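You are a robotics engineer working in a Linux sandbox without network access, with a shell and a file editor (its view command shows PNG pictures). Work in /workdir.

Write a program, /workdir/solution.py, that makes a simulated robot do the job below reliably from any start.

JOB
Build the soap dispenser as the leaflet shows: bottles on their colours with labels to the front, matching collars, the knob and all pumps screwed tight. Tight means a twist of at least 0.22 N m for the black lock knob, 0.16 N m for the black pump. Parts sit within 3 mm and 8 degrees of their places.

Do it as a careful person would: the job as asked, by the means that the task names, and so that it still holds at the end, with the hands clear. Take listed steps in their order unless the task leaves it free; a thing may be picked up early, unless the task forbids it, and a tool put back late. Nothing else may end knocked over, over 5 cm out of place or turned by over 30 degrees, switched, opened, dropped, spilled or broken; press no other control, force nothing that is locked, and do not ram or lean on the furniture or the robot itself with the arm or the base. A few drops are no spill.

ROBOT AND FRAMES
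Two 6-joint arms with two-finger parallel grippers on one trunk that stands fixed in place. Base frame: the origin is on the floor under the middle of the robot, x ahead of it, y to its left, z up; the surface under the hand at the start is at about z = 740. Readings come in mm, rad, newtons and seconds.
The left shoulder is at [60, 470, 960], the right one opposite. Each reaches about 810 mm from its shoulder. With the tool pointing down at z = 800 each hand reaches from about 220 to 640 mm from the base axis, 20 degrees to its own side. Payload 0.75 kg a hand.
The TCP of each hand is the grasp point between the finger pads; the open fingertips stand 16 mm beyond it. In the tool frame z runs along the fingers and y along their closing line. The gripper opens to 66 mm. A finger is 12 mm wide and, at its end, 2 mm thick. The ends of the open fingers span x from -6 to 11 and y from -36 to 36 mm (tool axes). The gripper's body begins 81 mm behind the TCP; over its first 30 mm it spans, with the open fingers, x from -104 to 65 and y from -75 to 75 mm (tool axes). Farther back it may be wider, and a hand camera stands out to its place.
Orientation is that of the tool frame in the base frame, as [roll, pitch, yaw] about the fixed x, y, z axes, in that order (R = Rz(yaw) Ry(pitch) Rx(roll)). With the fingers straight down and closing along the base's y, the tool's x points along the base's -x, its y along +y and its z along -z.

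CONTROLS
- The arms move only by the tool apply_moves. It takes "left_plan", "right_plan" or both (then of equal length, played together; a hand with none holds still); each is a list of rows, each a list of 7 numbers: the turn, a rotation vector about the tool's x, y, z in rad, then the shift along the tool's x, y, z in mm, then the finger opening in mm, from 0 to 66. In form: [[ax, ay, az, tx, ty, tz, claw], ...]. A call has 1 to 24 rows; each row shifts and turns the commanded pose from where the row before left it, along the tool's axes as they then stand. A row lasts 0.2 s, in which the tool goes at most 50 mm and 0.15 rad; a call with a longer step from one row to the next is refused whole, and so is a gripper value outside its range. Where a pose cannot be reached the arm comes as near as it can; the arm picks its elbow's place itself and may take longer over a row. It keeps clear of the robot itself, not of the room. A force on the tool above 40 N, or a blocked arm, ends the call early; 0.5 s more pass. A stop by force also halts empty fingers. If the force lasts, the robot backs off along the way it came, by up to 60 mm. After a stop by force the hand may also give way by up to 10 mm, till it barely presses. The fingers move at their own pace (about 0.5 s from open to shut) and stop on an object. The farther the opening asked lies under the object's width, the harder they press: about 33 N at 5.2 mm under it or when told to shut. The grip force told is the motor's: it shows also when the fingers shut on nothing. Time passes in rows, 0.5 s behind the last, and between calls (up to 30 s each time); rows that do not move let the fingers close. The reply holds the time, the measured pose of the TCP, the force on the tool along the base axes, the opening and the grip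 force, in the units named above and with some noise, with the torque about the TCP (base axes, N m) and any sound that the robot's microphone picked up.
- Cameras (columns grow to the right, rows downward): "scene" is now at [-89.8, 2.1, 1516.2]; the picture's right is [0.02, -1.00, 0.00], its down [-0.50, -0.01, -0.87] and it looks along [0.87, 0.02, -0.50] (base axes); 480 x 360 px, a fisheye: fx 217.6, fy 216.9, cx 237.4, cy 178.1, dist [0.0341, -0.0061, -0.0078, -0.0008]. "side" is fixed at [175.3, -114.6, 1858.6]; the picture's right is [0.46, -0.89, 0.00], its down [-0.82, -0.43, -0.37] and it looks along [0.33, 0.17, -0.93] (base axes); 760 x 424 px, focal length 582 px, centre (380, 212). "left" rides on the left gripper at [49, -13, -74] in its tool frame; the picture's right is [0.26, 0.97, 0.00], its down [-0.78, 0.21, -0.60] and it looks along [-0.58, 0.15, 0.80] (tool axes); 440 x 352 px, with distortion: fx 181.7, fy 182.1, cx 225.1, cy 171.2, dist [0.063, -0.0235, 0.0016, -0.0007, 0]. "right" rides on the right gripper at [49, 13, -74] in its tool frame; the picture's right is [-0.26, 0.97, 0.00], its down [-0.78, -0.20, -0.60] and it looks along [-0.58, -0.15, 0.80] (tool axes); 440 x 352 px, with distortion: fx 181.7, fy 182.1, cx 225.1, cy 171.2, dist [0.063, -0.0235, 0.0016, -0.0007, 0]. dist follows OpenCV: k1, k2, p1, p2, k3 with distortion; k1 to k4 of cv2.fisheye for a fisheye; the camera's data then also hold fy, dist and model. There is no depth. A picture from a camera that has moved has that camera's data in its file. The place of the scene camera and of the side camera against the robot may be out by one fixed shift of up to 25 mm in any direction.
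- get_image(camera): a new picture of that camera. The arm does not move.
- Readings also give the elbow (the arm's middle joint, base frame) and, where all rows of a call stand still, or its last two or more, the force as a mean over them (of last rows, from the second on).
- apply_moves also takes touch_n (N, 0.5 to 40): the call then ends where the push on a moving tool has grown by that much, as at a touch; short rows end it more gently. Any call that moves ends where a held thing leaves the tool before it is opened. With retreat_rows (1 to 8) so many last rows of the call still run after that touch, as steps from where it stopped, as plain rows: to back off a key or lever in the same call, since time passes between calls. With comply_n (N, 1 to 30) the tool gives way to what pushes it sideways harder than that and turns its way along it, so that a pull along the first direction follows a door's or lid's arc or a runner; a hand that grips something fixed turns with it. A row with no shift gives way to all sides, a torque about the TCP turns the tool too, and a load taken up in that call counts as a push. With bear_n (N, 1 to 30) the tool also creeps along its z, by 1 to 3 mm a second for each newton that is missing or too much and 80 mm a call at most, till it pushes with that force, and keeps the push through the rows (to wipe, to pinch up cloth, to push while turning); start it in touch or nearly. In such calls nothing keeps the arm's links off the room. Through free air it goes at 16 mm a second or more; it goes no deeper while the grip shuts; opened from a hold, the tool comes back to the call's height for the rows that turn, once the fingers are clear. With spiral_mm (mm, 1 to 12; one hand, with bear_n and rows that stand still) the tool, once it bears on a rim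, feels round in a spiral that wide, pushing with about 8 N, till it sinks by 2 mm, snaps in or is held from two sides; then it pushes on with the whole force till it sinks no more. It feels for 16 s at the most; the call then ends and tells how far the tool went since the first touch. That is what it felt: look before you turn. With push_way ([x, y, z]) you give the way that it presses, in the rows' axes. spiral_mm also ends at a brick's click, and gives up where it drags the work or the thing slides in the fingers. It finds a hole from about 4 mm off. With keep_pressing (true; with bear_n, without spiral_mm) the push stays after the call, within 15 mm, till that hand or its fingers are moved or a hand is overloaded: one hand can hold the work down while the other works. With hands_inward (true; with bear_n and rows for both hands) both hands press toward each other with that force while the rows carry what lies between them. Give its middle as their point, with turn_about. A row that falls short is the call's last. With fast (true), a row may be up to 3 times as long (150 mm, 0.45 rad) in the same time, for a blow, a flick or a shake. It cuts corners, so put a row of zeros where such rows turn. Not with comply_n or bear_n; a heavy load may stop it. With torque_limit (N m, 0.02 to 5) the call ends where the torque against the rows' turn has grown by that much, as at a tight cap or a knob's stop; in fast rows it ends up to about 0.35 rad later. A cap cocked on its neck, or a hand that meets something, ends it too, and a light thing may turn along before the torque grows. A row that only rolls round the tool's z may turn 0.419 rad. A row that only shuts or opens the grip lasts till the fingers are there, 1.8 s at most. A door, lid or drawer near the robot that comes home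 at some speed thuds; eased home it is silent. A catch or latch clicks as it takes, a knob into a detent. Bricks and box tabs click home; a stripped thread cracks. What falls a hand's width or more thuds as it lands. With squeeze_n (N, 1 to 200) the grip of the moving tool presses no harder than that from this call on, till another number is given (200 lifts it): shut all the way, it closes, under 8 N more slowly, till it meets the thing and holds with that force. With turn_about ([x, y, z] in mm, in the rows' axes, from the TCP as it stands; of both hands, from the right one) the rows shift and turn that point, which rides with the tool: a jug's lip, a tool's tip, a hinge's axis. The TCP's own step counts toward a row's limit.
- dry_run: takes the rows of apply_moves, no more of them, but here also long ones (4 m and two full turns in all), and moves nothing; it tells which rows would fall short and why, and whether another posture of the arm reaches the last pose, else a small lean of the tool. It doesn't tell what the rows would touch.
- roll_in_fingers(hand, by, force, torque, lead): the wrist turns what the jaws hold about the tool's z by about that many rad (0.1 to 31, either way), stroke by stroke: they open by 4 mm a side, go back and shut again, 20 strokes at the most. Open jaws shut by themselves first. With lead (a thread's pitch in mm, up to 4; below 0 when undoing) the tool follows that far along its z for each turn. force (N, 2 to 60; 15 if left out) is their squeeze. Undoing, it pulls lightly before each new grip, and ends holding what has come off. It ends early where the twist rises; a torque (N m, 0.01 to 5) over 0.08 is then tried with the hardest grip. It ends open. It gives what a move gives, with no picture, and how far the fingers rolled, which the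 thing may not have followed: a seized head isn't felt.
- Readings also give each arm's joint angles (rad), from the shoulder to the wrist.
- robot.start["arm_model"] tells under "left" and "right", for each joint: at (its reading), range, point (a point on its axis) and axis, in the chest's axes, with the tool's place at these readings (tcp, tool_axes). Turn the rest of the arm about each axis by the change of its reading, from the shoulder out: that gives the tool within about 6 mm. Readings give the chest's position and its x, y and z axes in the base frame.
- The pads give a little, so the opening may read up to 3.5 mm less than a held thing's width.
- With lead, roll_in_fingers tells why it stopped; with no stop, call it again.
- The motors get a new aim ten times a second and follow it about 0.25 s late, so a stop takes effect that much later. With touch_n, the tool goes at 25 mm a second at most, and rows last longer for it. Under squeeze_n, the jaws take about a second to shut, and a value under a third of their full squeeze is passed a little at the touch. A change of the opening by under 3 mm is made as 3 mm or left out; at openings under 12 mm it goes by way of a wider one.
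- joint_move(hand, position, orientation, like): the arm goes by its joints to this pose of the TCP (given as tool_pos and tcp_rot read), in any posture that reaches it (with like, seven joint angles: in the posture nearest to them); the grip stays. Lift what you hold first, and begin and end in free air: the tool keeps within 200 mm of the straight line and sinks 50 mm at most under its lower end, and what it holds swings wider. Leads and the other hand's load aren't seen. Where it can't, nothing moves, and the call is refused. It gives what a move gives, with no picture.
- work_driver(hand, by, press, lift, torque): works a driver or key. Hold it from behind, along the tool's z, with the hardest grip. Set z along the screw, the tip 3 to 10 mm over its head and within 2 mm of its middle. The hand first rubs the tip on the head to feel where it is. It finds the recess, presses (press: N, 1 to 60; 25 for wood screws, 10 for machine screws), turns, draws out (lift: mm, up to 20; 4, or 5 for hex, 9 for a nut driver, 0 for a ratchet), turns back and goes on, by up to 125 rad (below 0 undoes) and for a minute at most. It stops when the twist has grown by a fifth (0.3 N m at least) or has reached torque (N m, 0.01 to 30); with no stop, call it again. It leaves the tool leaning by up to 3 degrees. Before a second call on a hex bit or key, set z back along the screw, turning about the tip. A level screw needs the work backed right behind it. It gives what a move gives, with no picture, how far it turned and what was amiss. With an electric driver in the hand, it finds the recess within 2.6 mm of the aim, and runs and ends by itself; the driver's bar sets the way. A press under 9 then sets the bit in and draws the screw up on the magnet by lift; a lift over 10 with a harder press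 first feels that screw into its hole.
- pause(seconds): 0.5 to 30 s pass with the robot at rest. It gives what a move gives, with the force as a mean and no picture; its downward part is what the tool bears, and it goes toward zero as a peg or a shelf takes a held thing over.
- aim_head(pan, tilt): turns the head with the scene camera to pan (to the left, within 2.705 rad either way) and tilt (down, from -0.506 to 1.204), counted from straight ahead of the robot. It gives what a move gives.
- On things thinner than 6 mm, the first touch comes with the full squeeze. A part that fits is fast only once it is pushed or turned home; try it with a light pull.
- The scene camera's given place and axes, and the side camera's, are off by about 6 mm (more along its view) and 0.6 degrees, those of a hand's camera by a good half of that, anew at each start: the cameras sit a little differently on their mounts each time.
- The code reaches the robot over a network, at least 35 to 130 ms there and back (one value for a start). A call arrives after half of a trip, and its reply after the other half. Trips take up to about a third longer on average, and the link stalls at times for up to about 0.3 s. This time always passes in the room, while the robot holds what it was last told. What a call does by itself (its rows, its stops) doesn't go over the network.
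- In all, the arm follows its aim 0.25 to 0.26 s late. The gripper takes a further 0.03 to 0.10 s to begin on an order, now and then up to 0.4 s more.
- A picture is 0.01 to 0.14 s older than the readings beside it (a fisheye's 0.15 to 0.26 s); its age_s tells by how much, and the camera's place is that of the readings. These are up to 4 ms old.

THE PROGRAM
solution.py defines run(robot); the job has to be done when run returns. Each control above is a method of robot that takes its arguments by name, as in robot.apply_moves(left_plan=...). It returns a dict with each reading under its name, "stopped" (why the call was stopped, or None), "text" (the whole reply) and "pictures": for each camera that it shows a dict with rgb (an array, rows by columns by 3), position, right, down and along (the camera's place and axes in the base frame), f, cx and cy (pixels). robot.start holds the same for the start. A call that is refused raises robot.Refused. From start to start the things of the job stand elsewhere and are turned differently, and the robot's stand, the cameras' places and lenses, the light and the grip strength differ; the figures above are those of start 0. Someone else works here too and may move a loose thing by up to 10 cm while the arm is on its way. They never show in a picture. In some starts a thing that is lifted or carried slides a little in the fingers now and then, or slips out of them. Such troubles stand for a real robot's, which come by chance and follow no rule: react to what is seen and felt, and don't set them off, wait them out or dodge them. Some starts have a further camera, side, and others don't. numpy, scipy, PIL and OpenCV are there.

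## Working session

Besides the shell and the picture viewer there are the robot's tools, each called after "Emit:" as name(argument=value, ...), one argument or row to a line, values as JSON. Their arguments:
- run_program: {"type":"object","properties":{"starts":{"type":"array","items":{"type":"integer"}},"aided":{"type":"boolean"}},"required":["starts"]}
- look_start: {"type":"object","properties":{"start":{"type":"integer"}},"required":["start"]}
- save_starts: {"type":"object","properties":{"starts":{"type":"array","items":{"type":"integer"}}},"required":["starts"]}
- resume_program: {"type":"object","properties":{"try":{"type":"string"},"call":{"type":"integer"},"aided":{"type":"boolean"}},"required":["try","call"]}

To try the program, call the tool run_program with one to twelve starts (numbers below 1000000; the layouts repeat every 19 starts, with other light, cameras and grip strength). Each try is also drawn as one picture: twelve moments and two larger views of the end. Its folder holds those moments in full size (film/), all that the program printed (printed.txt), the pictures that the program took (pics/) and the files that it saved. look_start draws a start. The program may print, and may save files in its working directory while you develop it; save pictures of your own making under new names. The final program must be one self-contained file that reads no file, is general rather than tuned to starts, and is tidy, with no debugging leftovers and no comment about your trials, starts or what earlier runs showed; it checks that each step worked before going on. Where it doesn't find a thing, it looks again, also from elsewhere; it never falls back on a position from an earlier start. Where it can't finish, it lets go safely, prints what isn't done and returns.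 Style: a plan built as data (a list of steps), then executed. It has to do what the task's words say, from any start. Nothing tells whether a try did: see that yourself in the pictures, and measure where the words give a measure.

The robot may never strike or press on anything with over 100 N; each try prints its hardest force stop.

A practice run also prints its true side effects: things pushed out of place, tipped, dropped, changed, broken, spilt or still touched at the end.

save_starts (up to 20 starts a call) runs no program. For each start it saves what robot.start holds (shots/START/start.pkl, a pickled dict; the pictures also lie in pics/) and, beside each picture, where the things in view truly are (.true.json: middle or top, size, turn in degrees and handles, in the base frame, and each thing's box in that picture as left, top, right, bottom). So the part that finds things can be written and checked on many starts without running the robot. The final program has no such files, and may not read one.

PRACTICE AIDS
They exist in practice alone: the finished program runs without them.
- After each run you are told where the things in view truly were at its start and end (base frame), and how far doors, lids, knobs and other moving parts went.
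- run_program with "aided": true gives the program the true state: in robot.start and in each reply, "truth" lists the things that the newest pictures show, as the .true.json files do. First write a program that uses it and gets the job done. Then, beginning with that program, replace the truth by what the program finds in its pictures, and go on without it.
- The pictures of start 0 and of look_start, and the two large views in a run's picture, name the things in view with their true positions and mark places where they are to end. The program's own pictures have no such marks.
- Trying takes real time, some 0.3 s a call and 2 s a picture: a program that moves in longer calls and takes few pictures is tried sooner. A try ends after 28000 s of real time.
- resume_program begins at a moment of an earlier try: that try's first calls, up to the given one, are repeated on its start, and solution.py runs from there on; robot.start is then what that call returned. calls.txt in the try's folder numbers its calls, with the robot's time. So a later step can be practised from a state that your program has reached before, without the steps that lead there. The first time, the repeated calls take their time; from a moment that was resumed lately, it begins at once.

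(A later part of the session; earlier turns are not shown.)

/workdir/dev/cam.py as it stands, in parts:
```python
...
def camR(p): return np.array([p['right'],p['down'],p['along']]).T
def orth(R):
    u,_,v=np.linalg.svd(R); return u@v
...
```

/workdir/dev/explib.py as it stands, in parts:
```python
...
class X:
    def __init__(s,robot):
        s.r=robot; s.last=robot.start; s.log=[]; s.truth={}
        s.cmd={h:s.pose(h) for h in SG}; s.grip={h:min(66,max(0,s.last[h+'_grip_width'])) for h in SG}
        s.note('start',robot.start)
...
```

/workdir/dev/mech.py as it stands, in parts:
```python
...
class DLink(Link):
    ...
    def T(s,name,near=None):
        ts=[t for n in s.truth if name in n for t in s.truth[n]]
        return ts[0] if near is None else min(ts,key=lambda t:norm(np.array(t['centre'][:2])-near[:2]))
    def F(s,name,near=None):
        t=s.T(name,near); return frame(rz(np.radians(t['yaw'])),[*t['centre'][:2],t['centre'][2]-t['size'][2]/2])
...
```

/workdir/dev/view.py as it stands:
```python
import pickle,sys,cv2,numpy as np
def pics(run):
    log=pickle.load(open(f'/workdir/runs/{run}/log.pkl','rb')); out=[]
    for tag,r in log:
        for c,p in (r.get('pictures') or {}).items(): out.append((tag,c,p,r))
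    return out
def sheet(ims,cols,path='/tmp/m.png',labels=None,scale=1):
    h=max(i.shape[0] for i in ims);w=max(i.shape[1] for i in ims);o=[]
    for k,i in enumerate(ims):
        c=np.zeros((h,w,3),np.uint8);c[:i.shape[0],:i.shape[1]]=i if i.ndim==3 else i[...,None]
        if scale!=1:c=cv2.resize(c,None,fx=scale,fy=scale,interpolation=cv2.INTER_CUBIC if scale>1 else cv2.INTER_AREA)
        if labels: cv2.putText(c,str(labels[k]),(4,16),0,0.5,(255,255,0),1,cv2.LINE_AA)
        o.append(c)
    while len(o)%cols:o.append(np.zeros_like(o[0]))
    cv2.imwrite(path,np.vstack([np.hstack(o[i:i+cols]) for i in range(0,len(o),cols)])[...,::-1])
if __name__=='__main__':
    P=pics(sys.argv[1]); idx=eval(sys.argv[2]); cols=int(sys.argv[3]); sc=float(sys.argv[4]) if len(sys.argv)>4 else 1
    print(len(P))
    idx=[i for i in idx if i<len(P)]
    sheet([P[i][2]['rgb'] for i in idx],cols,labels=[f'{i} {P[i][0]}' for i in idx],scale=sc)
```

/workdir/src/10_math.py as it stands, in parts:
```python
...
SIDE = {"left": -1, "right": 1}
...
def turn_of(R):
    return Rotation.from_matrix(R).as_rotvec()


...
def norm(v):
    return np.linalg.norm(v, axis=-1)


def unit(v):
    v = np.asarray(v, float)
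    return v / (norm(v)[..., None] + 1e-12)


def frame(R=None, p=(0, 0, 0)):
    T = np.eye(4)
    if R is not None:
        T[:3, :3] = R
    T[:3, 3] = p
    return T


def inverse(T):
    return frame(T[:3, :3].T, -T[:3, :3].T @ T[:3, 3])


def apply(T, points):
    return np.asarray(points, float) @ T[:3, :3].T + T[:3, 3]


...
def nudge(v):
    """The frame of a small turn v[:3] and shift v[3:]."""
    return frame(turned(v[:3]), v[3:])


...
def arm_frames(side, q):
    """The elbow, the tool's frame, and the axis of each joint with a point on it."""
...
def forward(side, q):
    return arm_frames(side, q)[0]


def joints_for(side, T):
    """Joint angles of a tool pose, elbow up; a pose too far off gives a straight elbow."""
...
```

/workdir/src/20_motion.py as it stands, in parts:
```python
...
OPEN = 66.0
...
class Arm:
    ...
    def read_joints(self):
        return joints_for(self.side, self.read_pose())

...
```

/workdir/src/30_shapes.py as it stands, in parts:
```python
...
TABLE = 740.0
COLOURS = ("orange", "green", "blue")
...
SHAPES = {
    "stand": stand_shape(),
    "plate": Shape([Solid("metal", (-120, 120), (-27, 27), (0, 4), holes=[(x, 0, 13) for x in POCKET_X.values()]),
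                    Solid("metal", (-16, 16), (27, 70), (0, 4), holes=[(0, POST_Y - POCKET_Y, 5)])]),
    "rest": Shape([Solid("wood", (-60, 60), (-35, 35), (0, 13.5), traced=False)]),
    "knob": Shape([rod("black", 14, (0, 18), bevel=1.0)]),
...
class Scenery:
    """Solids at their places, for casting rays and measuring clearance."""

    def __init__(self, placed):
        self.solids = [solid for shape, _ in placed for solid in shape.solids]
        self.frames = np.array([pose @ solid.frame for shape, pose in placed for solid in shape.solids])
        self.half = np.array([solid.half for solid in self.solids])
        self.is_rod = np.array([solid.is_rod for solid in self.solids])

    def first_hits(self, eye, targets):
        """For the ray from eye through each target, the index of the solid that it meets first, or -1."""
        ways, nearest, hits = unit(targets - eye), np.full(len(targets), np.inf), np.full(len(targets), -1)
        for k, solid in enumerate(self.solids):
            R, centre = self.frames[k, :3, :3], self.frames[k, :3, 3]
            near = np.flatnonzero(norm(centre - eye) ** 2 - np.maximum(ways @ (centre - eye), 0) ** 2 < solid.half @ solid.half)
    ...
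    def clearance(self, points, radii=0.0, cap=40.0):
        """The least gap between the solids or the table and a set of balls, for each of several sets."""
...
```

View /tmp/m.png

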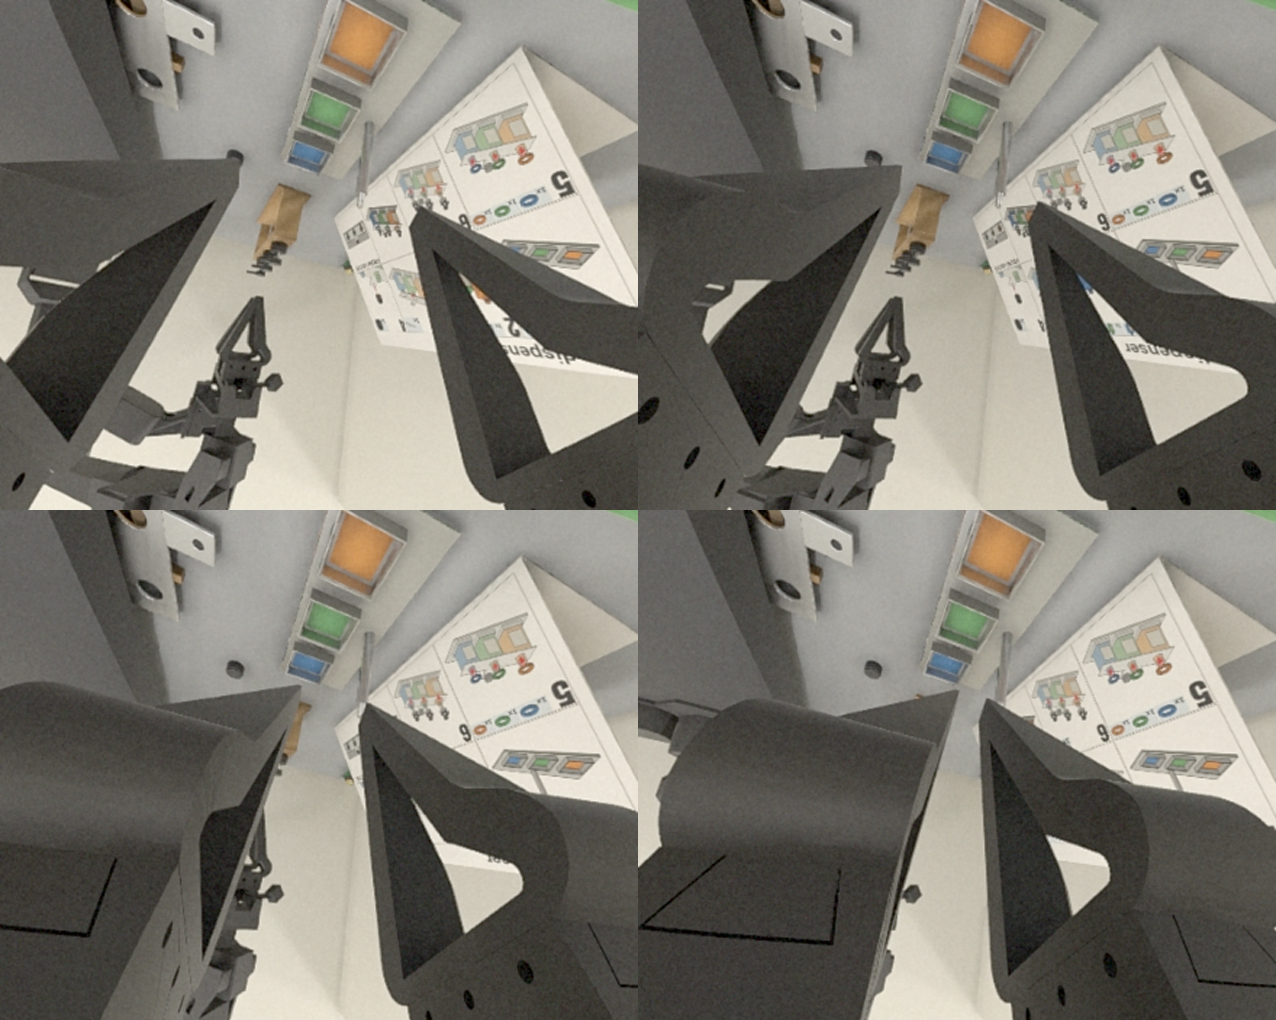

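```bash
cd /workdir/dev; python3 - <<'E'
exec(open('/workdir/src/10_math.py').read())
from view import *; from cam import *
np.set_printoptions(precision=2,suppress=True,linewidth=200)
for run in ['024_start0','024_start5','020_start4','015_start4']:
    for t,c,p,r in pics(run):
        if c in SIDE:
            l=r.get('_last',r); T=frame(Rotation.from_euler('xyz',l[c+'_tcp_rot']).as_matrix(),l[c+'_tool_pos'])
            M=inverse(T)@frame(orth(camR(p)),p['position']); print(run[:3],t,c,M[:3,3],np.degrees(turn_of(M[:3,:3])),p['age_s'])
E
```

```text
024 start right [ 48.54  13.58 -74.11] [-25.6  -33.3  100.78] 0.051
024 start left [ 49.36 -13.   -73.65] [-31.15 -23.91  72.43] 0.046
024 view left [ 49.56 -12.79 -73.47] [-31.22 -23.87  72.37] 0.04
024 view left [ 48.99 -13.26 -73.92] [-31.09 -23.97  72.5 ] 0.029
024 view left [ 49.53 -13.4  -73.64] [-31.1  -23.84  72.45] 0.056
024 view left [ 49.75 -12.21 -73.87] [-31.08 -23.91  72.38] 0.033
024 view left [ 48.61 -13.88 -73.81] [-31.11 -24.07  72.41] 0.046
024 view right [ 48.69  13.46 -73.78] [-25.68 -33.31 100.86] 0.024
024 view right [ 48.41  12.84 -74.08] [-25.76 -33.32 100.72] 0.037
024 view right [ 48.32  13.36 -74.24] [-25.64 -33.3  100.82] 0.031
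024 view right [ 48.98  13.83 -73.96] [-25.59 -33.23 100.91] 0.032
024 view right [ 48.16  12.66 -73.72] [-25.76 -33.32 100.8 ] 0.035
024 start right [ 49.47  13.24 -74.13] [-25.8  -33.44 100.8 ] 0.096
024 start left [ 49.21 -14.26 -73.3 ] [-31.16 -24.02  72.45] 0.111
024 view left [ 49.13 -14.58 -73.61] [-31.25 -23.99  72.46] 0.094
024 view left [ 47.61 -13.92 -73.58] [-31.18 -23.94  72.52] 0.088
024 view left [ 48.41 -14.45 -74.06] [-31.24 -23.99  72.45] 0.089
024 view left [ 49.51 -13.86 -73.49] [-31.19 -24.03  72.48] 0.103
024 view left [ 47.32 -12.99 -73.29] [-31.14 -23.95  72.55] 0.11
024 view right [ 49.31  12.95 -73.98] [-25.77 -33.45 100.83] 0.108
024 view right [ 48.47  14.   -74.03] [-25.7  -33.49 100.85] 0.083
024 view right [ 48.93  13.24 -74.09] [-25.66 -33.45 100.77] 0.083
024 view right [ 49.29  12.93 -74.37] [-25.72 -33.34 100.83] 0.108
024 view right [ 48.08  13.34 -73.75] [-25.71 -33.4  100.84] 0.104
020 pre left [ 48.52 -13.63 -73.36] [-31.19 -23.95  72.38] 0.018
020 over left [ 47.46 -12.52 -73.  ] [-31.24 -23.98  72.36] 0.029
020 near left [ 47.92 -12.26 -73.28] [-31.18 -23.94  72.38] 0.026
020 done left [ 47.6  -12.39 -73.41] [-31.12 -24.    72.41] 0.028
020 pre left [ 48.36 -14.2  -73.83] [-31.18 -23.94  72.46] 0.04
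020 over left [ 47.63 -12.46 -73.4 ] [-31.16 -23.95  72.36] 0.025
020 near left [ 47.53 -12.46 -73.25] [-31.14 -24.02  72.38] 0.025
020 done left [ 47.47 -12.04 -73.73] [-31.12 -23.95  72.38] 0.022
020 pre left [ 47.71 -12.45 -73.29] [-31.11 -23.96  72.34] 0.018
020 over left [ 47.37 -12.55 -73.58] [-31.12 -24.01  72.35] 0.023
020 near left [ 47.39 -12.49 -73.09] [-31.14 -24.02  72.45] 0.045
020 done left [ 47.55 -12.62 -73.76] [-31.16 -24.01  72.35] 0.027
020 above right [ 48.53  12.02 -73.96] [-25.58 -33.39 100.73] 0.041
020 pre right [ 48.34  12.41 -74.37] [-25.56 -33.39 100.77] 0.035
020 held right [ 48.74  11.94 -74.23] [-25.63 -33.41 100.72] 0.04
020 over right [ 48.49  12.3  -73.92] [-25.75 -33.33 100.77] 0.03
020 near right [ 49.05  11.89 -73.99] [-25.62 -33.32 100.71] 0.036
020 down right [ 48.94  12.25 -73.82] [-25.6  -33.37 100.71] 0.045
015 held right [ 48.46  12.1  -74.18] [-25.62 -33.37 100.75] 0.039
015 over right [ 48.59  12.45 -74.37] [-25.61 -33.34 100.82] 0.022
015 near right [ 48.7   11.76 -74.37] [-25.49 -33.35 100.79] 0.027
015 down right [ 48.66  12.36 -74.  ] [-25.71 -33.38 100.75] 0.024
015 placed right [ 48.61  12.24 -74.06] [-25.61 -33.43 100.77] 0.031
```

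```bash
cd /workdir/dev; python3 - <<'E'
exec(open('/workdir/src/10_math.py').read())
from view import *; from cam import *
np.set_printoptions(precision=2,suppress=True,linewidth=200)
for runs in [['003_start4','004_start4','020_start4','015_start4','024_start4'],['002_start10'],['024_start5'],['024_start0']]:
  for side in SIDE:
    A=[];b=[];A2=[];b2=[];b3=[]
    for run in runs:
      for t,c,p,r in pics(run):
        if c==side and '_last' in r:
            l=r['_last']; T=frame(Rotation.from_euler('xyz',l[c+'_tcp_rot']).as_matrix(),l[c+'_tool_pos'])
            q=np.array(l[c+'_joint angles'])[[0,1,3,4,5,6]]; F=forward(c,q)
            A.append(np.c_[T[:3,:3],np.eye(3)]); b.append(p['position']-T[:3,3]); b2.append(p['position']-F[:3,3]); b3.append(T[:3,3]-F[:3,3])
    A=np.vstack(A)
    for name,bb in(('cam-tcp',b),('cam-fk',b2),('tcp-fk',b3)):
        bb=np.hstack(bb); x=np.linalg.lstsq(A,bb,rcond=None)[0]; x0=np.linalg.lstsq(A[:,:3],bb,rcond=None)[0]
        print(runs[0],side,name,len(bb)//3,x,'res',(A@x-bb).reshape(-1,3).std(0),'res tool only',(A[:,:3]@x0-bb).reshape(-1,3).std(0))
E
```

```text
003_start4 left cam-tcp 59 [ 48.58 -12.81 -73.86   1.07  -0.59  -0.32] res [0.17 0.17 0.18] res tool only [0.35 0.53 0.21]
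003_start4 left cam-fk 59 [ 48.52 -12.85 -73.61   0.83  -0.25   0.02] res [0.28 0.25 0.37] res tool only [0.34 0.46 0.36]
003_start4 left tcp-fk 59 [-0.07 -0.04  0.25 -0.24  0.35  0.34] res [0.3  0.24 0.38] res tool only [0.33 0.28 0.39]
003_start4 right cam-tcp 79 [ 48.57  12.86 -73.98  -0.05  -0.67   0.12] res [0.18 0.19 0.18] res tool only [0.34 0.24 0.18]
003_start4 right cam-fk 79 [ 48.5   12.88 -74.24  -0.32  -0.96  -0.06] res [0.28 0.31 0.4 ] res tool only [0.5  0.41 0.4 ]
003_start4 right tcp-fk 79 [-0.07  0.02 -0.25 -0.28 -0.29 -0.18] res [0.31 0.28 0.38] res tool only [0.34 0.32 0.37]
002_start10 left cam-tcp 14 [ 60.87 -26.05 -80.46  13.33  13.66  -6.98] res [0.19 0.11 0.37] res tool only [0.2  0.12 0.38]
002_start10 left cam-fk 14 [ 95.25 -81.11 -81.09  47.4   69.01  -7.66] res [0.24 0.34 0.44] res tool only [0.25 0.36 0.47]
002_start10 left tcp-fk 14 [ 34.38 -55.06  -0.63  34.07  55.35  -0.68] res [0.21 0.31 0.38] res tool only [0.2  0.33 0.41]
002_start10 right cam-tcp 22 [ 48.39  12.8  -74.12   0.28  -0.58  -0.17] res [0.2  0.23 0.26] res tool only [0.26 0.33 0.27]
002_start10 right cam-fk 22 [ 48.42  12.95 -74.24   0.24  -0.85  -0.14] res [0.26 0.33 0.46] res tool only [0.34 0.43 0.49]
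002_start10 right tcp-fk 22 [ 0.03  0.15 -0.12 -0.05 -0.27  0.03] res [0.28 0.3  0.37] res tool only [0.29 0.3  0.38]
024_start5 left cam-tcp 5 [ 48.63 -13.06 -74.03  -0.55  -1.29  -0.41] res [0.06 0.11 0.06] res tool only [0.58 0.39 0.14]
024_start5 left cam-fk 5 [ 48.52 -13.04 -74.64  -0.9   -1.01  -1.18] res [0.24 0.33 0.24] res tool only [0.49 0.67 0.19]
024_start5 left tcp-fk 5 [-0.11  0.01 -0.61 -0.35  0.28 -0.77] res [0.23 0.28 0.21] res tool only [0.21 0.41 0.2 ]
024_start5 right cam-tcp 5 [ 48.46  12.88 -73.77  -0.79   0.14   0.26] res [0.18 0.1  0.18] res tool only [0.18 0.43 0.12]
024_start5 right cam-fk 5 [ 48.12  12.84 -73.9   -1.46  -0.2   -0.06] res [0.27 0.12 0.43] res tool only [0.33 0.77 0.32]
024_start5 right tcp-fk 5 [-0.34 -0.05 -0.13 -0.67 -0.34 -0.32] res [0.11 0.09 0.26] res tool only [0.23 0.38 0.22]
024_start0 left cam-tcp 5 [ 48.74 -12.79 -74.48  -0.87   0.13  -0.79] res [0.21 0.06 0.18] res tool only [0.33 0.4  0.2 ]
024_start0 left cam-fk 5 [ 48.42 -12.83 -73.8   -1.43   0.38  -0.1 ] res [0.26 0.15 0.26] res tool only [0.48 0.65 0.23]
024_start0 left tcp-fk 5 [-0.32 -0.04  0.68 -0.56  0.25  0.69] res [0.15 0.15 0.15] res tool only [0.24 0.32 0.14]
024_start0 right cam-tcp 5 [ 48.87  12.97 -73.48   0.13   0.63   0.51] res [0.08 0.15 0.15] res tool only [0.28 0.26 0.17]
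024_start0 right cam-fk 5 [ 48.58  12.68 -73.86  -0.49   0.55   0.04] res [0.16 0.18 0.17] res tool only [0.33 0.23 0.25]
024_start0 right tcp-fk 5 [-0.3  -0.29 -0.38 -0.62 -0.07 -0.48] res [0.1  0.3  0.21] res tool only [0.18 0.4  0.26]
```

```bash
cd /workdir; cat > src/40_belief.py <<'E'

# ---------------------------------------------------------------- what is known, and how well

# Doubts about a pose: turns about, then shifts along, the axes of what carries it.
SURE = np.zeros(6)
STANDING = np.array([0.001, 0.001, 0.15, 8.0, 8.0, 0.2])
LYING = np.array([0.15, 0.15, 0.15, 8.0, 8.0, 3.0])
SEATED = np.array([0.006, 0.006, 0.012, 0.4, 0.4, 0.2])
PERCHED = np.array([0.03, 0.03, 0.2, 1.5, 1.5, 2.0])
GRIPPED = np.array([0.03, 0.08, 0.04, 2.0, 0.7, 2.0])
JOSTLED = np.array([0.0, 0.0, 0.005, 0.7, 0.7, 0.0])
JOINT_DOUBT = np.radians([1.5, 1.0, 1.0, 2.5, 2.0, 2.5])
POSTURE_DOUBT = np.radians([0.07, 0.07, 0.07, 0.12, 0.12, 0.12])
HAND_CAMERA_DOUBT = np.array([0.006, 0.006, 0.006, 4.0, 4.0, 4.0])
SCENE_CAMERA_DOUBT = np.array([0.011, 0.011, 0.011, 13.0, 13.0, 13.0])


class Belief:
    """Corrections to the joints, the cameras and the things' poses, with their joint covariance."""

    def __init__(self):
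        self.state, self.spread = np.zeros(0), np.zeros((0, 0))

    def add(self, doubt):
        part = slice(len(self.state), len(self.state) + len(doubt))
        self.state, self.spread = np.pad(self.state, (0, len(doubt))), np.pad(self.spread, (0, len(doubt)))
        self.fade(part, 0.0, doubt)
        return part

    def fade(self, part, keep, doubt):
        """Keeps a share of a part's corrections and adds fresh doubt."""
        self.state[part] *= keep
        self.spread[part, :] *= keep
        self.spread[:, part] *= keep
        self.spread[part, part] += np.diag(np.square(doubt))


class Calibration:
    """An arm's true frame: the read joints with a lasting offset and one that changes with the posture."""

    def __init__(self, belief, side, read_joints):
        self.belief, self.side, self.read_joints = belief, side, read_joints
        self.lasting, self.passing = belief.add(JOINT_DOUBT), belief.add(POSTURE_DOUBT)
        self.posture = np.zeros(6)

    def offsets(self):
        return self.belief.state[self.lasting] + self.belief.state[self.passing]

    def note_posture(self):
        keep = np.exp(-norm(self.read_joints() - self.posture) / 1.2)
        self.belief.fade(self.passing, keep, POSTURE_DOUBT * np.sqrt(1 - keep ** 2))
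        self.posture = self.read_joints()

    def place(self):
        """The pose, and its twist for each correction."""
        pose, axes, points = arm_frames(self.side, self.read_joints() + self.offsets())
        twists = np.zeros((6, len(self.belief.state)))
        twists[:, self.lasting] = twists[:, self.passing] = np.c_[axes, np.cross(points, axes)].T
        return pose, twists


class Thing:
    """Something with a pose, carried by the table (None), another thing or an arm's calibration."""

    def __init__(self, belief, kind):
        self.belief, self.kind, self.shape, self.part = belief, kind, SHAPES.get(kind), belief.add(SURE)
        self.carrier, self.pivot, self.rest, self.known = None, np.eye(4), np.eye(4), False

    def put(self, pose, doubt, carrier=None):
        local = inverse(carrier.place()[0]) @ pose if carrier else pose
        self.pivot = frame(p=(0, 0, 0) if isinstance(carrier, Calibration) and self.shape else local[:3, 3])
        self.carrier, self.rest, self.known = carrier, inverse(self.pivot) @ local, True
        self.belief.fade(self.part, 0.0, doubt)

    def doubt(self, more):
        self.belief.fade(self.part, 1.0, more)

    def place(self):
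        base, twists = self.carrier.place() if self.carrier else (np.eye(4), np.zeros((6, len(self.belief.state))))
        moved = base @ self.pivot @ nudge(self.belief.state[self.part])
        axes = base[:3, :3].T
        twists[:, self.part] = np.r_[np.c_[axes, np.cross(moved[:3, 3], axes)], np.c_[0 * axes, axes]].T
        return moved @ self.rest, twists

    def pose(self):
        return self.place()[0]


def scenery_of(things):
    return Scenery([(thing.shape, thing.pose()) for thing in things if thing.known])

E
cat > src/50_vision.py <<'E'

# ---------------------------------------------------------------- pictures

# Of two tints that meet at an outline, the earlier one tells what to look for.
TINTS = (*COLOURS, "black", "white", "wood", "metal", "shade")
ORDER = {tint: rank for rank, tint in enumerate(("shade", *TINTS[:-1], None))}
CONTRASTS = np.array([[1, 0, -1], [-0.8, 1.6, -0.8], [-1, 0, 1], [-0.4] * 3, [0.4] * 3, [1, 0, -1], [0.33] * 3, [-0.4] * 3])
METAL = TINTS.index("metal")
# A finger at y > 0 with the jaws shut: its straight outlines (ends and outward way), and its two convex parts.
FINGER_EDGES = np.array([[[6.5, 2.5, 15], [14, 13, -9], [1, 1, 0]], [[4, 0, 16], [-4, 0, 16], [0, 0, 1]],
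                         [[-6.5, 0, 13], [-19, 0, -25], [-1, 0, 0]]], float)
FINGER_PARTS = [np.array(part, float) for part in (
    [[6.5, 0, 16], [6.5, 2.5, 16], [-6, 0, 16], [-6, 2.5, 16], [19, 0, -22], [19, 19, -22], [-27, 0, -45], [-27, 28, -45]],
    [[19, 0, -22], [19, 19, -22], [27, 0, -42], [27, 27, -42], [27, 0, -52], [27, 27, -52], [-27, 0, -45], [-27, 28, -45],
     [-27, 0, -80], [-27, 28, -80], [15, 0, -68], [15, 28, -68]])]


def ramp(value, low, high):
    return np.clip((value - low) / (high - low), 0, 1)


class Outline:
    """Outline samples of one thing, in its frame, each with the tint that marks it and that tint's side."""

    def __init__(self, thing, points, tangents, outward, tints, signs):
        self.thing, self.points, self.tangents, self.outward = thing, points, tangents, outward
        self.tints, self.signs = tints, signs

    def __len__(self):
        return len(self.points)

    def only(self, chosen):
        return Outline(self.thing, *(a[chosen] for a in (self.points, self.tangents, self.outward, self.tints, self.signs)))


class View:
    """A picture and the camera that took it."""

    def __init__(self, picture, camera, hand=None, opening=OPEN):
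        self.lens, self.camera, self.hand, self.opening = picture, camera, hand, opening
        self.height, self.width = picture["rgb"].shape[:2]
        self.refresh()
        rgb = cv2.GaussianBlur(picture["rgb"].astype(np.float32), (0, 0), 0.6)
        self.mask_fingers()
        rgb /= self.table_colour(rgb)
        light = rgb.mean(2)
        self.light, self.contrast = light + 0.15, np.einsum("hwc,kc->khw", rgb, CONTRASTS).astype(np.float32)
        red, green, blue = np.moveaxis(rgb, 2, 0) / (light + 0.1)
        level = np.log(light + 0.05)
        self.likeness = np.array([
            ramp(red - blue, 0.45, 0.95) * ramp(red - green, 0.25, 0.55),
            ramp(green - np.maximum(red, blue), 0.08, 0.3), ramp(blue - red, 0.2, 0.6),
            ramp(light, 0.7, 0.45) * ramp(np.ptp(rgb, axis=2), 0.25, 0.15), ramp(light, 1.0, 1.35),
            ramp(red - blue, 0.2, 0.5) * ramp(red - green, 0.6, 0.45), 4 * level, -2 * level], np.float32)

    def refresh(self):
        self.pose, self.twists = self.camera.place()
        self.eye = self.pose[:3, 3]

    def project(self, points):
        local = (points - self.eye) @ self.pose[:3, :3]
        flat = local[..., :2] / np.maximum(local[..., 2:], 0.5)
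        k, square = self.lens["dist"], np.sum(flat ** 2, -1, keepdims=True)
        if self.lens["model"] == "fisheye":
            angle = np.arctan(np.sqrt(square))
            flat = flat * angle / np.sqrt(square + 1e-12) * np.polyval([*k[3::-1], 1], angle ** 2)
        else:
            skew = np.array([k[3], k[2]])
            flat = flat * (np.polyval([k[4], k[1], k[0], 1], np.minimum(square, 3)) + 2 * np.clip(flat, -2, 2) @ skew[:, None]) \
                + np.minimum(square, 3) * skew
        return flat * [self.lens["f"], self.lens["fy"]] + [self.lens["cx"], self.lens["cy"]]

    def on_level(self, pixels, z):
        """Where the rays of pixels meet a level plane."""
        matrix = np.array([[self.lens["f"], 0, self.lens["cx"]], [0, self.lens["fy"], self.lens["cy"]], [0, 0, 1]])
        undistort = cv2.fisheye.undistortPoints if self.lens["model"] == "fisheye" else cv2.undistortPoints
        flat = undistort(np.asarray(pixels, float).reshape(-1, 1, 2), matrix, np.array(self.lens["dist"], float))[:, 0]
        rays = np.c_[flat, np.ones(len(flat))] @ self.pose[:3, :3].T
        return self.eye + rays * (z - self.eye[2]) / np.minimum(rays[:, 2:], -1e-3)

    def mask_fingers(self):
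        hidden = np.zeros((self.height, self.width), np.uint8)
        for side in (-1, 1) if self.hand else ():
            for part in FINGER_PARTS:
                corners = (part + [0, self.opening / 2, 0]) * [1, side, 1]
                lines = corners[:, None, None] + (corners[None, :, None] - corners[:, None, None]) * np.linspace(0, 0.5, 5)[:, None]
                pixels = self.project(apply(self.hand.place()[0], lines.reshape(-1, 3)))
                cv2.fillConvexPoly(hidden, cv2.convexHull(np.clip(pixels, -2000, 2000).astype(np.int32)), 1)
        self.clear = 1 - cv2.dilate(hidden, np.ones((5, 5), np.uint8))
        self.clear[[0, 1, -2, -1], :] = self.clear[:, [0, 1, -2, -1]] = 0

    def table_colour(self, rgb):
        """The camera's colour of the bare table, from its pictures so far."""
        spots = np.mgrid[220:700:12, -550:550:12, TABLE:TABLE + 1].reshape(3, -1).T
        pixels = self.project(spots)
        seen = self.pick(rgb, pixels[self.pick(self.clear, pixels) > 0])
        if len(seen) > 300 and self.eye[2] > TABLE + 270:
            self.camera.greys.append(np.median(seen, 0))
        return np.median(self.camera.greys or [np.median(rgb, (0, 1))], 0).astype(np.float32)

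    def pick(self, image, pixels, layers=None):
        u = np.clip(pixels[..., 0] + 0.5, 0, self.width - 1).astype(int)
        v = np.clip(pixels[..., 1] + 0.5, 0, self.height - 1).astype(int)
        return image[v, u] if layers is None else image[layers, v, u]

    def blend(self, images, layers, pixels):
        corner = np.floor(pixels)
        u, v = np.moveaxis(pixels - corner, -1, 0)
        return sum(weight * self.pick(images, corner + step, layers) for step, weight in
                   (((0, 0), (1 - u) * (1 - v)), ((1, 0), u * (1 - v)), ((0, 1), (1 - u) * v), ((1, 1), u * v)))

    def image_of(self, outline, pose):
        """The samples' places in the room and the picture, their normals, lengths and the pixels in a mm."""
        points = apply(pose, outline.points)
        pixels = self.project(points)
        along = self.project(apply(pose, outline.points + 0.1 * outline.tangents)) - pixels
        across = self.project(apply(pose, outline.points + 0.1 * outline.outward)) - pixels
        normals = unit(along[:, ::-1] * [1, -1])
        scale = 10 * np.sum(normals * across, 1)
        return points, pixels, normals * np.sign(scale)[:, None], 10 * norm(along), np.abs(scale) + 1e-6

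    def bare_outline(self, thing, pose, spacing):
        """A thing's outline, spacing pixels apart, as if nothing hid it; and the solid of each sample."""
        points, tangents, outward, owner = thing.shape.outline(apply(inverse(pose), self.eye))
        tints = np.array([TINTS.index(solid.tint) for solid in thing.shape.solids])[owner]
        outline = Outline(thing, points, tangents, outward, tints, np.ones(len(points)))
        chosen = np.diff(np.cumsum(self.image_of(outline, pose)[3]) // spacing, prepend=-1) > 0
        return outline.only(chosen), owner[chosen]

    def trace(self, thing, scenery):
        """The part of a thing's outline that this picture should show."""
        pose = thing.pose()
        outline, owner = self.bare_outline(thing, pose, 2.0)
        points, pixels, normals, _, scale = self.image_of(outline, pose)
        shown = np.all([self.pick(self.clear, pixels + k * normals) > 0 for k in (-1.5, 1.5)], 0)
        shown &= (points - self.eye) @ self.pose[:3, 2] > 25
        outline, owner, points, step = outline.only(shown), owner[shown], points[shown], np.maximum(1.2, 1.5 / scale[shown])
        outward = outline.outward @ pose[:3, :3].T
        depth = np.minimum(step, np.array([solid.half.min() for solid in thing.shape.solids])[owner])
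        inside, outside = scenery.first_hits(self.eye, np.r_[points - depth[:, None] * outward, points + step[:, None] * outward]).reshape(2, -1)
        ranks = np.array([ORDER[solid.tint] for solid in scenery.solids] + [ORDER[None]])
        tints = np.array([TINTS.index(solid.tint) for solid in scenery.solids] + [METAL])
        own = ranks[inside] < ranks[outside]
        outline.tints, outline.signs = np.where(own, tints[inside], tints[outside]), np.where(own, 1, -1)
        return outline.only((inside == scenery.first[thing.shape, tuple(pose[:3, 3])] + owner) & (ranks[inside] != ranks[outside]))

    def finger_outline(self):
        rows = [[*(a + (b - a) * share + [0, self.opening / 2, 0]) * [1, side, 1], *(b - a) * [1, side, 1] / 10, *out * [1, side, 1]]
                for side in (-1, 1) for a, b, out in FINGER_EDGES for share in np.linspace(0, 1, 14)]
        points, tangents, outward = np.hsplit(np.array(rows), 3)
        return Outline(self.hand, points, tangents, unit(outward), np.full(len(rows), TINTS.index("black")), np.ones(len(rows)))

    def agreement(self, tints, signs, pixels, across):
        """From -1 to 1: how well the tints on both sides of pixels match an outline there."""
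        step = self.pick(self.likeness, pixels - across, tints) - self.pick(self.likeness, pixels + across, tints)
        step = np.clip(np.where(tints == METAL, np.abs(step), signs * step), -1, 1)
        return np.where(self.pick(self.clear, pixels) > 0, step, 0.2)

    def edges_near(self, outline, pixels, normals, reach):
        """How far along its normal each sample's edge lies, and how plain that edge is."""
        offsets = np.arange(-reach - 1.5, reach + 1.6, 0.5)
        probes = pixels[:, None] + normals[:, None] * offsets[:, None]
        profile = self.blend(self.contrast, outline.tints[:, None], probes)
        step = (profile[:, :-4] - profile[:, 4:]) / self.pick(self.light, pixels)[:, None]
        step = np.where(outline.tints[:, None] == METAL, np.abs(step), outline.signs[:, None] * step)
        left, middle, right = step[:, :-2], step[:, 1:-1], step[:, 2:]
        peaks = middle * ((middle >= left) & (middle > right))
        best = np.argmax(peaks * np.exp(-0.5 * (offsets[3:-3] / (reach + 0.5)) ** 2), 1)[:, None]
        left, middle, right, peak = (np.take_along_axis(a, best, 1)[:, 0] for a in (left, middle, right, peaks))
        found = offsets[3:-3][best[:, 0]] + 0.25 * np.clip((right - left) / np.maximum(2 * middle - left - right, 1e-6), -1, 1)
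        return found, ramp(peak, 0.04, 0.16)

    def slopes(self, outline):
        """The samples in the picture, and how their pixels move with each correction."""
        pose, twists = outline.thing.place()
        points, pixels, normals, _, scale = self.image_of(outline, pose)
        gradient = np.stack([self.project(points + 0.1 * axis) - pixels for axis in np.eye(3)], -1) * 10
        return pixels, normals, scale, np.concatenate([np.cross(points[:, None], gradient), gradient], -1) @ (twists - self.twists)

    def align(self, outlines, belief):
        """Tries shifts along the most doubtful ways and moves the belief to the one that matches best."""
        pixels, normals, _, slopes = (np.concatenate(a) for a in zip(*map(self.slopes, outlines)))
        some = slice(None, None, len(pixels) // 250 + 1)
        tints, signs = (np.concatenate([getattr(o, name) for o in outlines])[some] for name in ("tints", "signs"))
        pixels, normals, slopes = pixels[some], normals[some], slopes[some]
        flat = slopes.reshape(-1, slopes.shape[-1])
        variances, ways = np.linalg.eigh(flat @ belief.spread @ flat.T)
        sizes = np.sqrt(np.maximum(variances[-3:], 1e-9) / len(pixels))
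        if sizes[-1] < 1.0:
            return
        modes = belief.spread @ flat.T @ ways[:, -3:] / np.sqrt(np.maximum(variances[-3:], 1e-9))
        gap = max(2.0, sizes.prod() ** (1 / 3) / 3.5)
        trials = np.stack(np.meshgrid(*[np.arange(-(3.5 * s // gap), 3.5 * s // gap + 1) * gap / s for s in sizes]), -1).reshape(-1, 3)
        moved = pixels + np.einsum("nik,tk->tni", slopes @ modes, trials)
        scores = self.agreement(tints, signs, moved, gap * normals).mean(1) - 0.006 * np.sum(trials ** 2, 1)
        belief.state += modes @ trials[np.argmax(scores)]
        self.refresh()

    def refine(self, outlines, belief, prior, reaches):
        """Draws the outlines onto the edges; gives the new covariance."""
        for reach in reaches:
            information, pull = 0, 0
            for outline in outlines:
                pixels, normals, scale, slopes = self.slopes(outline)
                found, plain = self.edges_near(outline, pixels, normals, reach)
                noise = np.hypot(0.35, 0.25 * scale) * np.where(outline.tints == METAL, 2, 1)
                weights = plain / (1 + (found / (0.3 * reach + 0.5 * noise)) ** 2)
                weights /= noise ** 2 * max(1, plain.sum() / 12)
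                slopes = np.einsum("ni,nik->nk", normals, slopes)
                information = information + slopes.T @ (weights[:, None] * slopes)
                pull = pull + slopes.T @ (weights * (found + slopes @ (belief.state - prior)))
            spread = np.linalg.solve(np.eye(len(prior)) + belief.spread @ information, belief.spread)
            belief.state = prior + spread @ pull
            self.refresh()
        return (spread + spread.T) / 2

    def match(self, outline):
        """The share of an outline that lies on edges of the right tint."""
        _, pixels, normals, _, scale = self.image_of(outline, outline.thing.place()[0])
        found, plain = self.edges_near(outline, pixels, normals, 2.5)
        tinted = ramp(self.agreement(outline.tints, outline.signs, pixels, np.maximum(1.5, 1.5 * scale)[:, None] * normals), 0.02, 0.2)
        return np.mean(plain * tinted * (np.abs(found) < 1.2 + 0.5 * scale))

E
python3 - <<'E'
import re
s=open('/workdir/src/30_shapes.py').read()
s=s.replace('''        self.is_rod = np.array([solid.is_rod for solid in self.solids])
''','''        self.is_rod = np.array([solid.is_rod for solid in self.solids])
        counts = np.cumsum([0] + [len(thing.shape.solids) for thing in things])
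        self.first = dict(zip(things, counts))
''').replace('''    """Solids at their places, for casting rays and measuring clearance."""

    def __init__(self, placed):
        self.solids = [solid for shape, _ in placed for solid in shape.solids]
        self.frames = np.array([pose @ solid.frame for shape, pose in placed for solid in shape.solids])
''','''    """The solids of the known things at their places, for casting rays and measuring clearance."""

    def __init__(self, things):
        things = [thing for thing in things if thing.known]
        self.solids = [solid for thing in things for solid in thing.shape.solids]
        self.frames = np.vstack([thing.pose() @ [solid.frame for solid in thing.shape.solids] for thing in things])
''')
open('/workdir/src/30_shapes.py','w').write(s)
s=open('/workdir/src/40_belief.py').read()
s=s[:s.index('def scenery_of')].rstrip()+'''


class Camera(Thing):
    def __init__(self, belief):
        super().__init__(belief, "camera")
        self.greys = []

    def mount(self, picture, doubt, hand=None):
        axes = Rotation.from_matrix(np.transpose([picture[name] for name in ("right", "down", "along")])).as_matrix()
        self.put(frame(axes, picture["position"]), doubt, hand)

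'''
open('/workdir/src/40_belief.py','w').write(s)
s=open('/workdir/src/50_vision.py').read()
s=s.replace("scenery.first[thing.shape, tuple(pose[:3, 3])]","scenery.first[thing]")
open('/workdir/src/50_vision.py','w').write(s)
E
cat > dev/lib.py <<'E'
import glob,sys,pickle,time
sys.path.insert(0,'/workdir/dev')
def load(g,upto='99'):
    for f in sorted(glob.glob('/workdir/src/*.py')):
        if f.split('/')[-1][:2]<=upto: exec(compile(open(f).read(),f,'exec'),g)
    g['np'].set_printoptions(precision=2,suppress=True,linewidth=220)
E
cat > dev/fing.py <<'E'
from lib import *; load(globals(),'50')
from view import pics,sheet
from scipy.optimize import least_squares
# finger edges: joint fit of the edge geometry and each camera's mount
groups={}
for run in sorted(glob.glob('/workdir/runs/024_*'))+['022_start4','002_start10','018_start3','018_start6','004_start4']:
    run=run.split('/')[-1]
    for t,c,p,r in pics(run):
        if c in SIDE:
            l=r.get('_last',r); groups.setdefault((int(run.split('start')[1]),c),[]).append((p,l))
data=[];mounts={}
for (s,c),items in groups.items():
    b=Belief(); cur={}
    rd=lambda:joints_for(c,frame(Rotation.from_euler('xyz',cur['l'][c+'_tcp_rot']).as_matrix(),cur['l'][c+'_tool_pos']))
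    hand=Calibration(b,c,rd); cam=Camera(b); cur['l']=items[0][1]; cam.mount(items[0][0],HAND_CAMERA_DOUBT,hand)
    P0=b.spread.copy()
    if s!=4: items=items[:6]
    else: items=items[:6]+[i for i in items if i[1][c+'_grip_width']<60]
    for k,(p,l) in enumerate(items):
        cur['l']=l; v=View(p,cam,hand,l[c+'_grip_width']); o=v.finger_outline()
        if k==0: v.clear[:]=1; v.align([o],b); v.refine([o],b,0*b.state,(8,6,4,3,3))
        _,px,n,_,sc=v.image_of(o,hand.place()[0]); f,pl=v.edges_near(o,px,n,5)
        if v.opening<45: pl[:14]*=np.arange(14)<7; pl[42:56]*=np.arange(14)<7
        data.append(((s,c),v,px+n*f[:,None],n,pl,cam.pivot.copy(),cam.rest.copy()))
    mounts[s,c]=b.state[cam.part].copy(); print(s,c,np.degrees(mounts[s,c][:3]),mounts[s,c][3:])
keys=list(mounts); E0=FINGER_EDGES.copy()
def res(x):
    E=E0.copy(); E[:,:2]+=x[:18].reshape(3,2,3); out=[x[:18]/3.0]; m=x[18:].reshape(-1,6); out.append((m/HAND_CAMERA_DOUBT).ravel())
    for key,v,px,n,pl,piv,rest in data:
        v.pose=piv@nudge(m[keys.index(key)])@rest; v.eye=v.pose[:3,3]
        sh=np.linspace(0,1,14)[None,:,None]; P=E[:,0,None]+(E[:,1]-E[:,0])[:,None]*sh+[0,v.opening/2,0]; T=np.repeat(E[:,1]-E[:,0],14,0)
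        P=P.reshape(-1,3); P=np.r_[P*[1,-1,1],P]; T=np.r_[T*[1,-1,1],T]
        u=v.project(P); nn=unit((v.project(P+0.01*T)-u)[:,::-1]*[1,-1]); out.append(np.sum((u-px)*nn,1)*pl/0.5)
    return np.concatenate(out)
from scipy.sparse import lil_matrix
x0=np.r_[np.zeros(18),np.ravel([mounts[k] for k in keys])]; S=lil_matrix((len(res(x0)),len(x0))); S[:len(x0),:]=np.eye(len(x0))
for i,d in enumerate(data):
    a=len(x0)+84*i; S[a:a+84,:18]=1; j=18+6*keys.index(d[0]); S[a:a+84,j:j+6]=1
r=least_squares(res,x0,jac_sparsity=S,loss='soft_l1',x_scale='jac',max_nfev=60)
print(E0[:,:2]+r.x[:18].reshape(3,2,3)); m=r.x[18:].reshape(-1,6); m[:,:3]=np.degrees(m[:,:3])
for k,mm in zip(keys,m): print(k,mm)
print(m.mean(0),m.std(0),'median res px',np.median(np.abs(r.fun[len(x0):]))*0.5)
R=r.fun[len(x0):].reshape(len(data),6,14)*0.5; print(np.median(R,0))
E
cd dev; time python3 fing.py
```

```text
0 right [-0.33 -0.2   0.28] [-2.51 -1.74 -0.09]
0 left [-0.17 -0.27 -0.01] [ 1.56  2.22 -3.95]
1 right [-0.01 -0.21  0.05] [-4.46  0.94  6.54]
1 left [ 0.   -0.26 -0.03] [-3.27 -0.16  1.97]
11 right [ 0.17 -0.22 -0.09] [ 0.17 -1.57 -0.33]
11 left [-0.26 -0.24  0.05] [-0.98  3.26  3.39]
12 right [-0.12 -0.23  0.  ] [-2.41  0.32 -2.96]
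12 left [ 0.09 -0.17 -0.14] [-3.19 -1.51  4.38]
15 right [ 0.21 -0.1  -0.12] [ 3.83 -2.13 -7.82]
15 left [-0.38 -0.11  0.19] [ -2.33  -6.34 -10.76]
17 right [ 0.04 -0.27  0.07] [ 1.26 -0.75 -3.27]
17 left [ 0.22 -0.26 -0.19] [ 1.15 -4.06 -7.14]
18 right [-0.23 -0.18  0.16] [-0.62 -2.98 -3.11]
18 left [ 0.11 -0.21 -0.16] [ 1.61 -0.83 -3.71]
2 right [-0.38 -0.03  0.09] [ 5.32 -1.65 -9.09]
2 left [-0.12 -0.25  0.08] [ 3.25  0.68 -5.57]
4 right [-0.21 -0.22  0.03] [-3.19  2.03 -1.95]
4 left [ 0.   -0.27 -0.08] [-3.77  1.21  0.82]
5 right [-0.05 -0.24  0.01] [-3.16 -2.32  1.16]
5 left [ 0.06 -0.18 -0.17] [ 3.55  4.51 -1.06]
8 right [ 0.25 -0.24 -0.06] [2.01 2.91 2.11]
8 left [ 0.09 -0.16 -0.18] [-2.76 -2.61 -4.37]
9 right [-0.1  -0.17  0.22] [ 2.59 -6.28 -3.13]
9 left [-0.26 -0.31  0.05] [ 3.32  1.76 -3.55]
10 right [-0.28 -0.16  0.24] [-2.19  2.35 -1.7 ]
10 left [ 0.07 -0.24 -0.11] [-1.75 -0.69 -0.27]
3 left [ 0.03 -0.12 -0.02] [-2.09  0.11  0.04]
3 right [0.01 0.06 0.21] [-3.76  2.86 -7.42]
6 left [ 0.21 -0.22 -0.26] [ 2.7  -3.48 -6.45]
6 right [ 0.3   0.16 -0.22] [  1.4    4.67 -11.6 ]
[[[  6.55   1.81  14.62]
  [ 11.98  11.23 -10.05]]

 [[  4.32  -0.13  17.75]
  [ -3.98  -0.07  16.75]]

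 [[-22.58  -0.63 -39.03]
  [ 22.85   4.35 102.69]]]
(0, 'right') [-0.05 -0.46  0.49 -3.95 -1.05  1.53]
(0, 'left') [-0.96 -0.39 -0.76 -0.32  0.17 -2.29]
(1, 'right') [-0.02 -0.01  0.53 -6.51  1.22  7.87]
(1, 'left') [ 0.2  -0.07  0.16 -5.42  0.34  3.15]
(11, 'right') [-0.02 -0.33 -0.01 -1.57 -1.92  1.06]
(11, 'left') [-0.06  0.   -0.1  -3.18  3.52  4.41]
(12, 'right') [-1.9  -0.1  -1.23 -3.82 -3.78 -2.53]
(12, 'left') [-0.22 -0.18 -0.77 -5.16 -2.49  5.83]
(15, 'right') [-1.58 -0.02 -2.29  2.52 -7.56 -7.67]
(15, 'left') [ -0.87   1.49  -1.4   -6.66  -9.2  -12.09]
(17, 'right') [ 0.89  0.06  0.76 -1.3   1.35 -1.88]
(17, 'left') [ 1.35  0.01  0.53 -0.61 -1.4  -6.74]
(18, 'right') [-1.01 -0.21 -0.59 -1.94 -5.   -2.19]
(18, 'left') [ 1.06 -0.28  0.35  0.16  1.37 -2.8 ]
(2, 'right') [ -2.79   0.32  -2.89   4.77  -9.75 -12.15]
(2, 'left') [-0.03  0.07  0.12  0.96  0.87 -4.69]
(4, 'right') [-0.31 -0.47 -0.25 -4.34  1.64 -0.61]
(4, 'left') [ 0.17 -0.11 -0.02 -5.7   1.58  2.01]
(5, 'right') [ 0.01 -0.21  0.04 -5.09 -2.21  2.35]
(5, 'left') [-0.27  0.09 -0.58  1.26  3.55 -0.05]
(8, 'right') [ 1.18  0.3   1.43 -0.97  5.69  3.05]
(8, 'left') [-0.56 -0.46 -0.94 -4.17 -4.35 -2.39]
(9, 'right') [ 0.34  0.06  0.7   0.52 -5.   -1.97]
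(9, 'left') [-0.77  0.15 -0.58  0.58  0.36 -2.6 ]
(10, 'right') [-1.45 -0.39 -0.38 -3.05 -0.16 -0.83]
(10, 'left') [ 0.44 -0.45  0.01 -3.13  0.08  1.  ]
(3, 'left') [ 0.04 -0.01 -0.19 -3.8  -0.    1.37]
(3, 'right') [  2.88   6.22   5.17 -13.79  11.61  -7.9 ]
(6, 'left') [ 2.07 -0.12  0.93  1.25  0.9  -6.  ]
(6, 'right') [  0.38   7.17   1.81 -10.41   6.15 -14.93]
[-0.06  0.39  0.   -2.76 -0.45 -1.96] [1.12 1.73 1.36 3.76 4.38 5.24] median res px 0.13261193834312118
[[-0.   -0.04 -0.03  0.01 -0.02  0.02  0.01  0.    0.    0.    0.    0.    0.    0.  ]
 [ 0.15  0.11  0.09  0.02  0.   -0.06 -0.1  -0.17 -0.26 -0.29 -0.23  0.02  0.37  0.81]
 [ 0.4   0.04 -0.12 -0.59 -0.71  0.    0.    0.    0.    0.    0.    0.    0.    0.  ]
 [ 0.03  0.05  0.    0.04  0.    0.    0.    0.   -0.02  0.03  0.    0.02  0.02  0.  ]
 [-0.17 -0.16 -0.04 -0.02  0.03  0.07  0.08  0.15  0.18  0.27  0.2   0.04 -0.38 -0.85]
 [-0.52 -0.09  0.21  0.62  0.85  0.    0.    0.    0.    0.    0.    0.    0.    0.  ]]
real	0m47.628s
user	0m56.276s
sys	0m2.874s
```

```bash
cd /workdir/dev; cat >> lib.py <<'E'
def draw(v,outlines,zoom=2,mask=True,gamma=0.75):
    import cv2,numpy as np
    im=(255*(v.lens['rgb']/255.)**gamma).astype(np.uint8)
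    if mask: im[(v.clear==0)&(cv2.dilate(v.clear,np.ones((3,3),np.uint8))>0)]=(120,0,120)
    im=cv2.resize(im,None,fx=zoom,fy=zoom,interpolation=cv2.INTER_CUBIC)
    for o in outlines:
        if not len(o): continue
        _,px,n,_,sc=v.image_of(o,o.thing.place()[0]); f,pl=v.edges_near(o,px,n,2.5)
        for p,ff,w in zip(px,f,pl):
            q=((p+0.5)*zoom-0.5+0.5).astype(int)
            if 0<=q[0]<im.shape[1]-1 and 0<=q[1]<im.shape[0]-1: im[q[1]:q[1]+(zoom>1)+1,q[0]:q[0]+(zoom>1)+1]=(255,255,0) if w>0.5 and abs(ff)<1.3 else (255,0,0)
    return im
E
python3 - <<'E'
from lib import *; load(globals(),'50')
from view import pics,sheet
P=pics('022_start4'); ims=[]
for i in (7,8,10,11):
    t,c,p,r=P[i]; l=r['_last']; b=Belief()
    rd=lambda:joints_for(c,frame(Rotation.from_euler('xyz',l[c+'_tcp_rot']).as_matrix(),l[c+'_tool_pos']))
    hand=Calibration(b,c,rd); cam=Camera(b); cam.mount(p,HAND_CAMERA_DOUBT,hand); b.state[cam.part]=[*np.radians([-.24,.19,.05]),-6.34,-.48,3.74]
    v=View(p,cam,hand,l[c+'_grip_width']); ims.append(draw(v,[v.finger_outline()]))
sheet(ims,2,scale=0.73)
E
```

```text
(no output)
```

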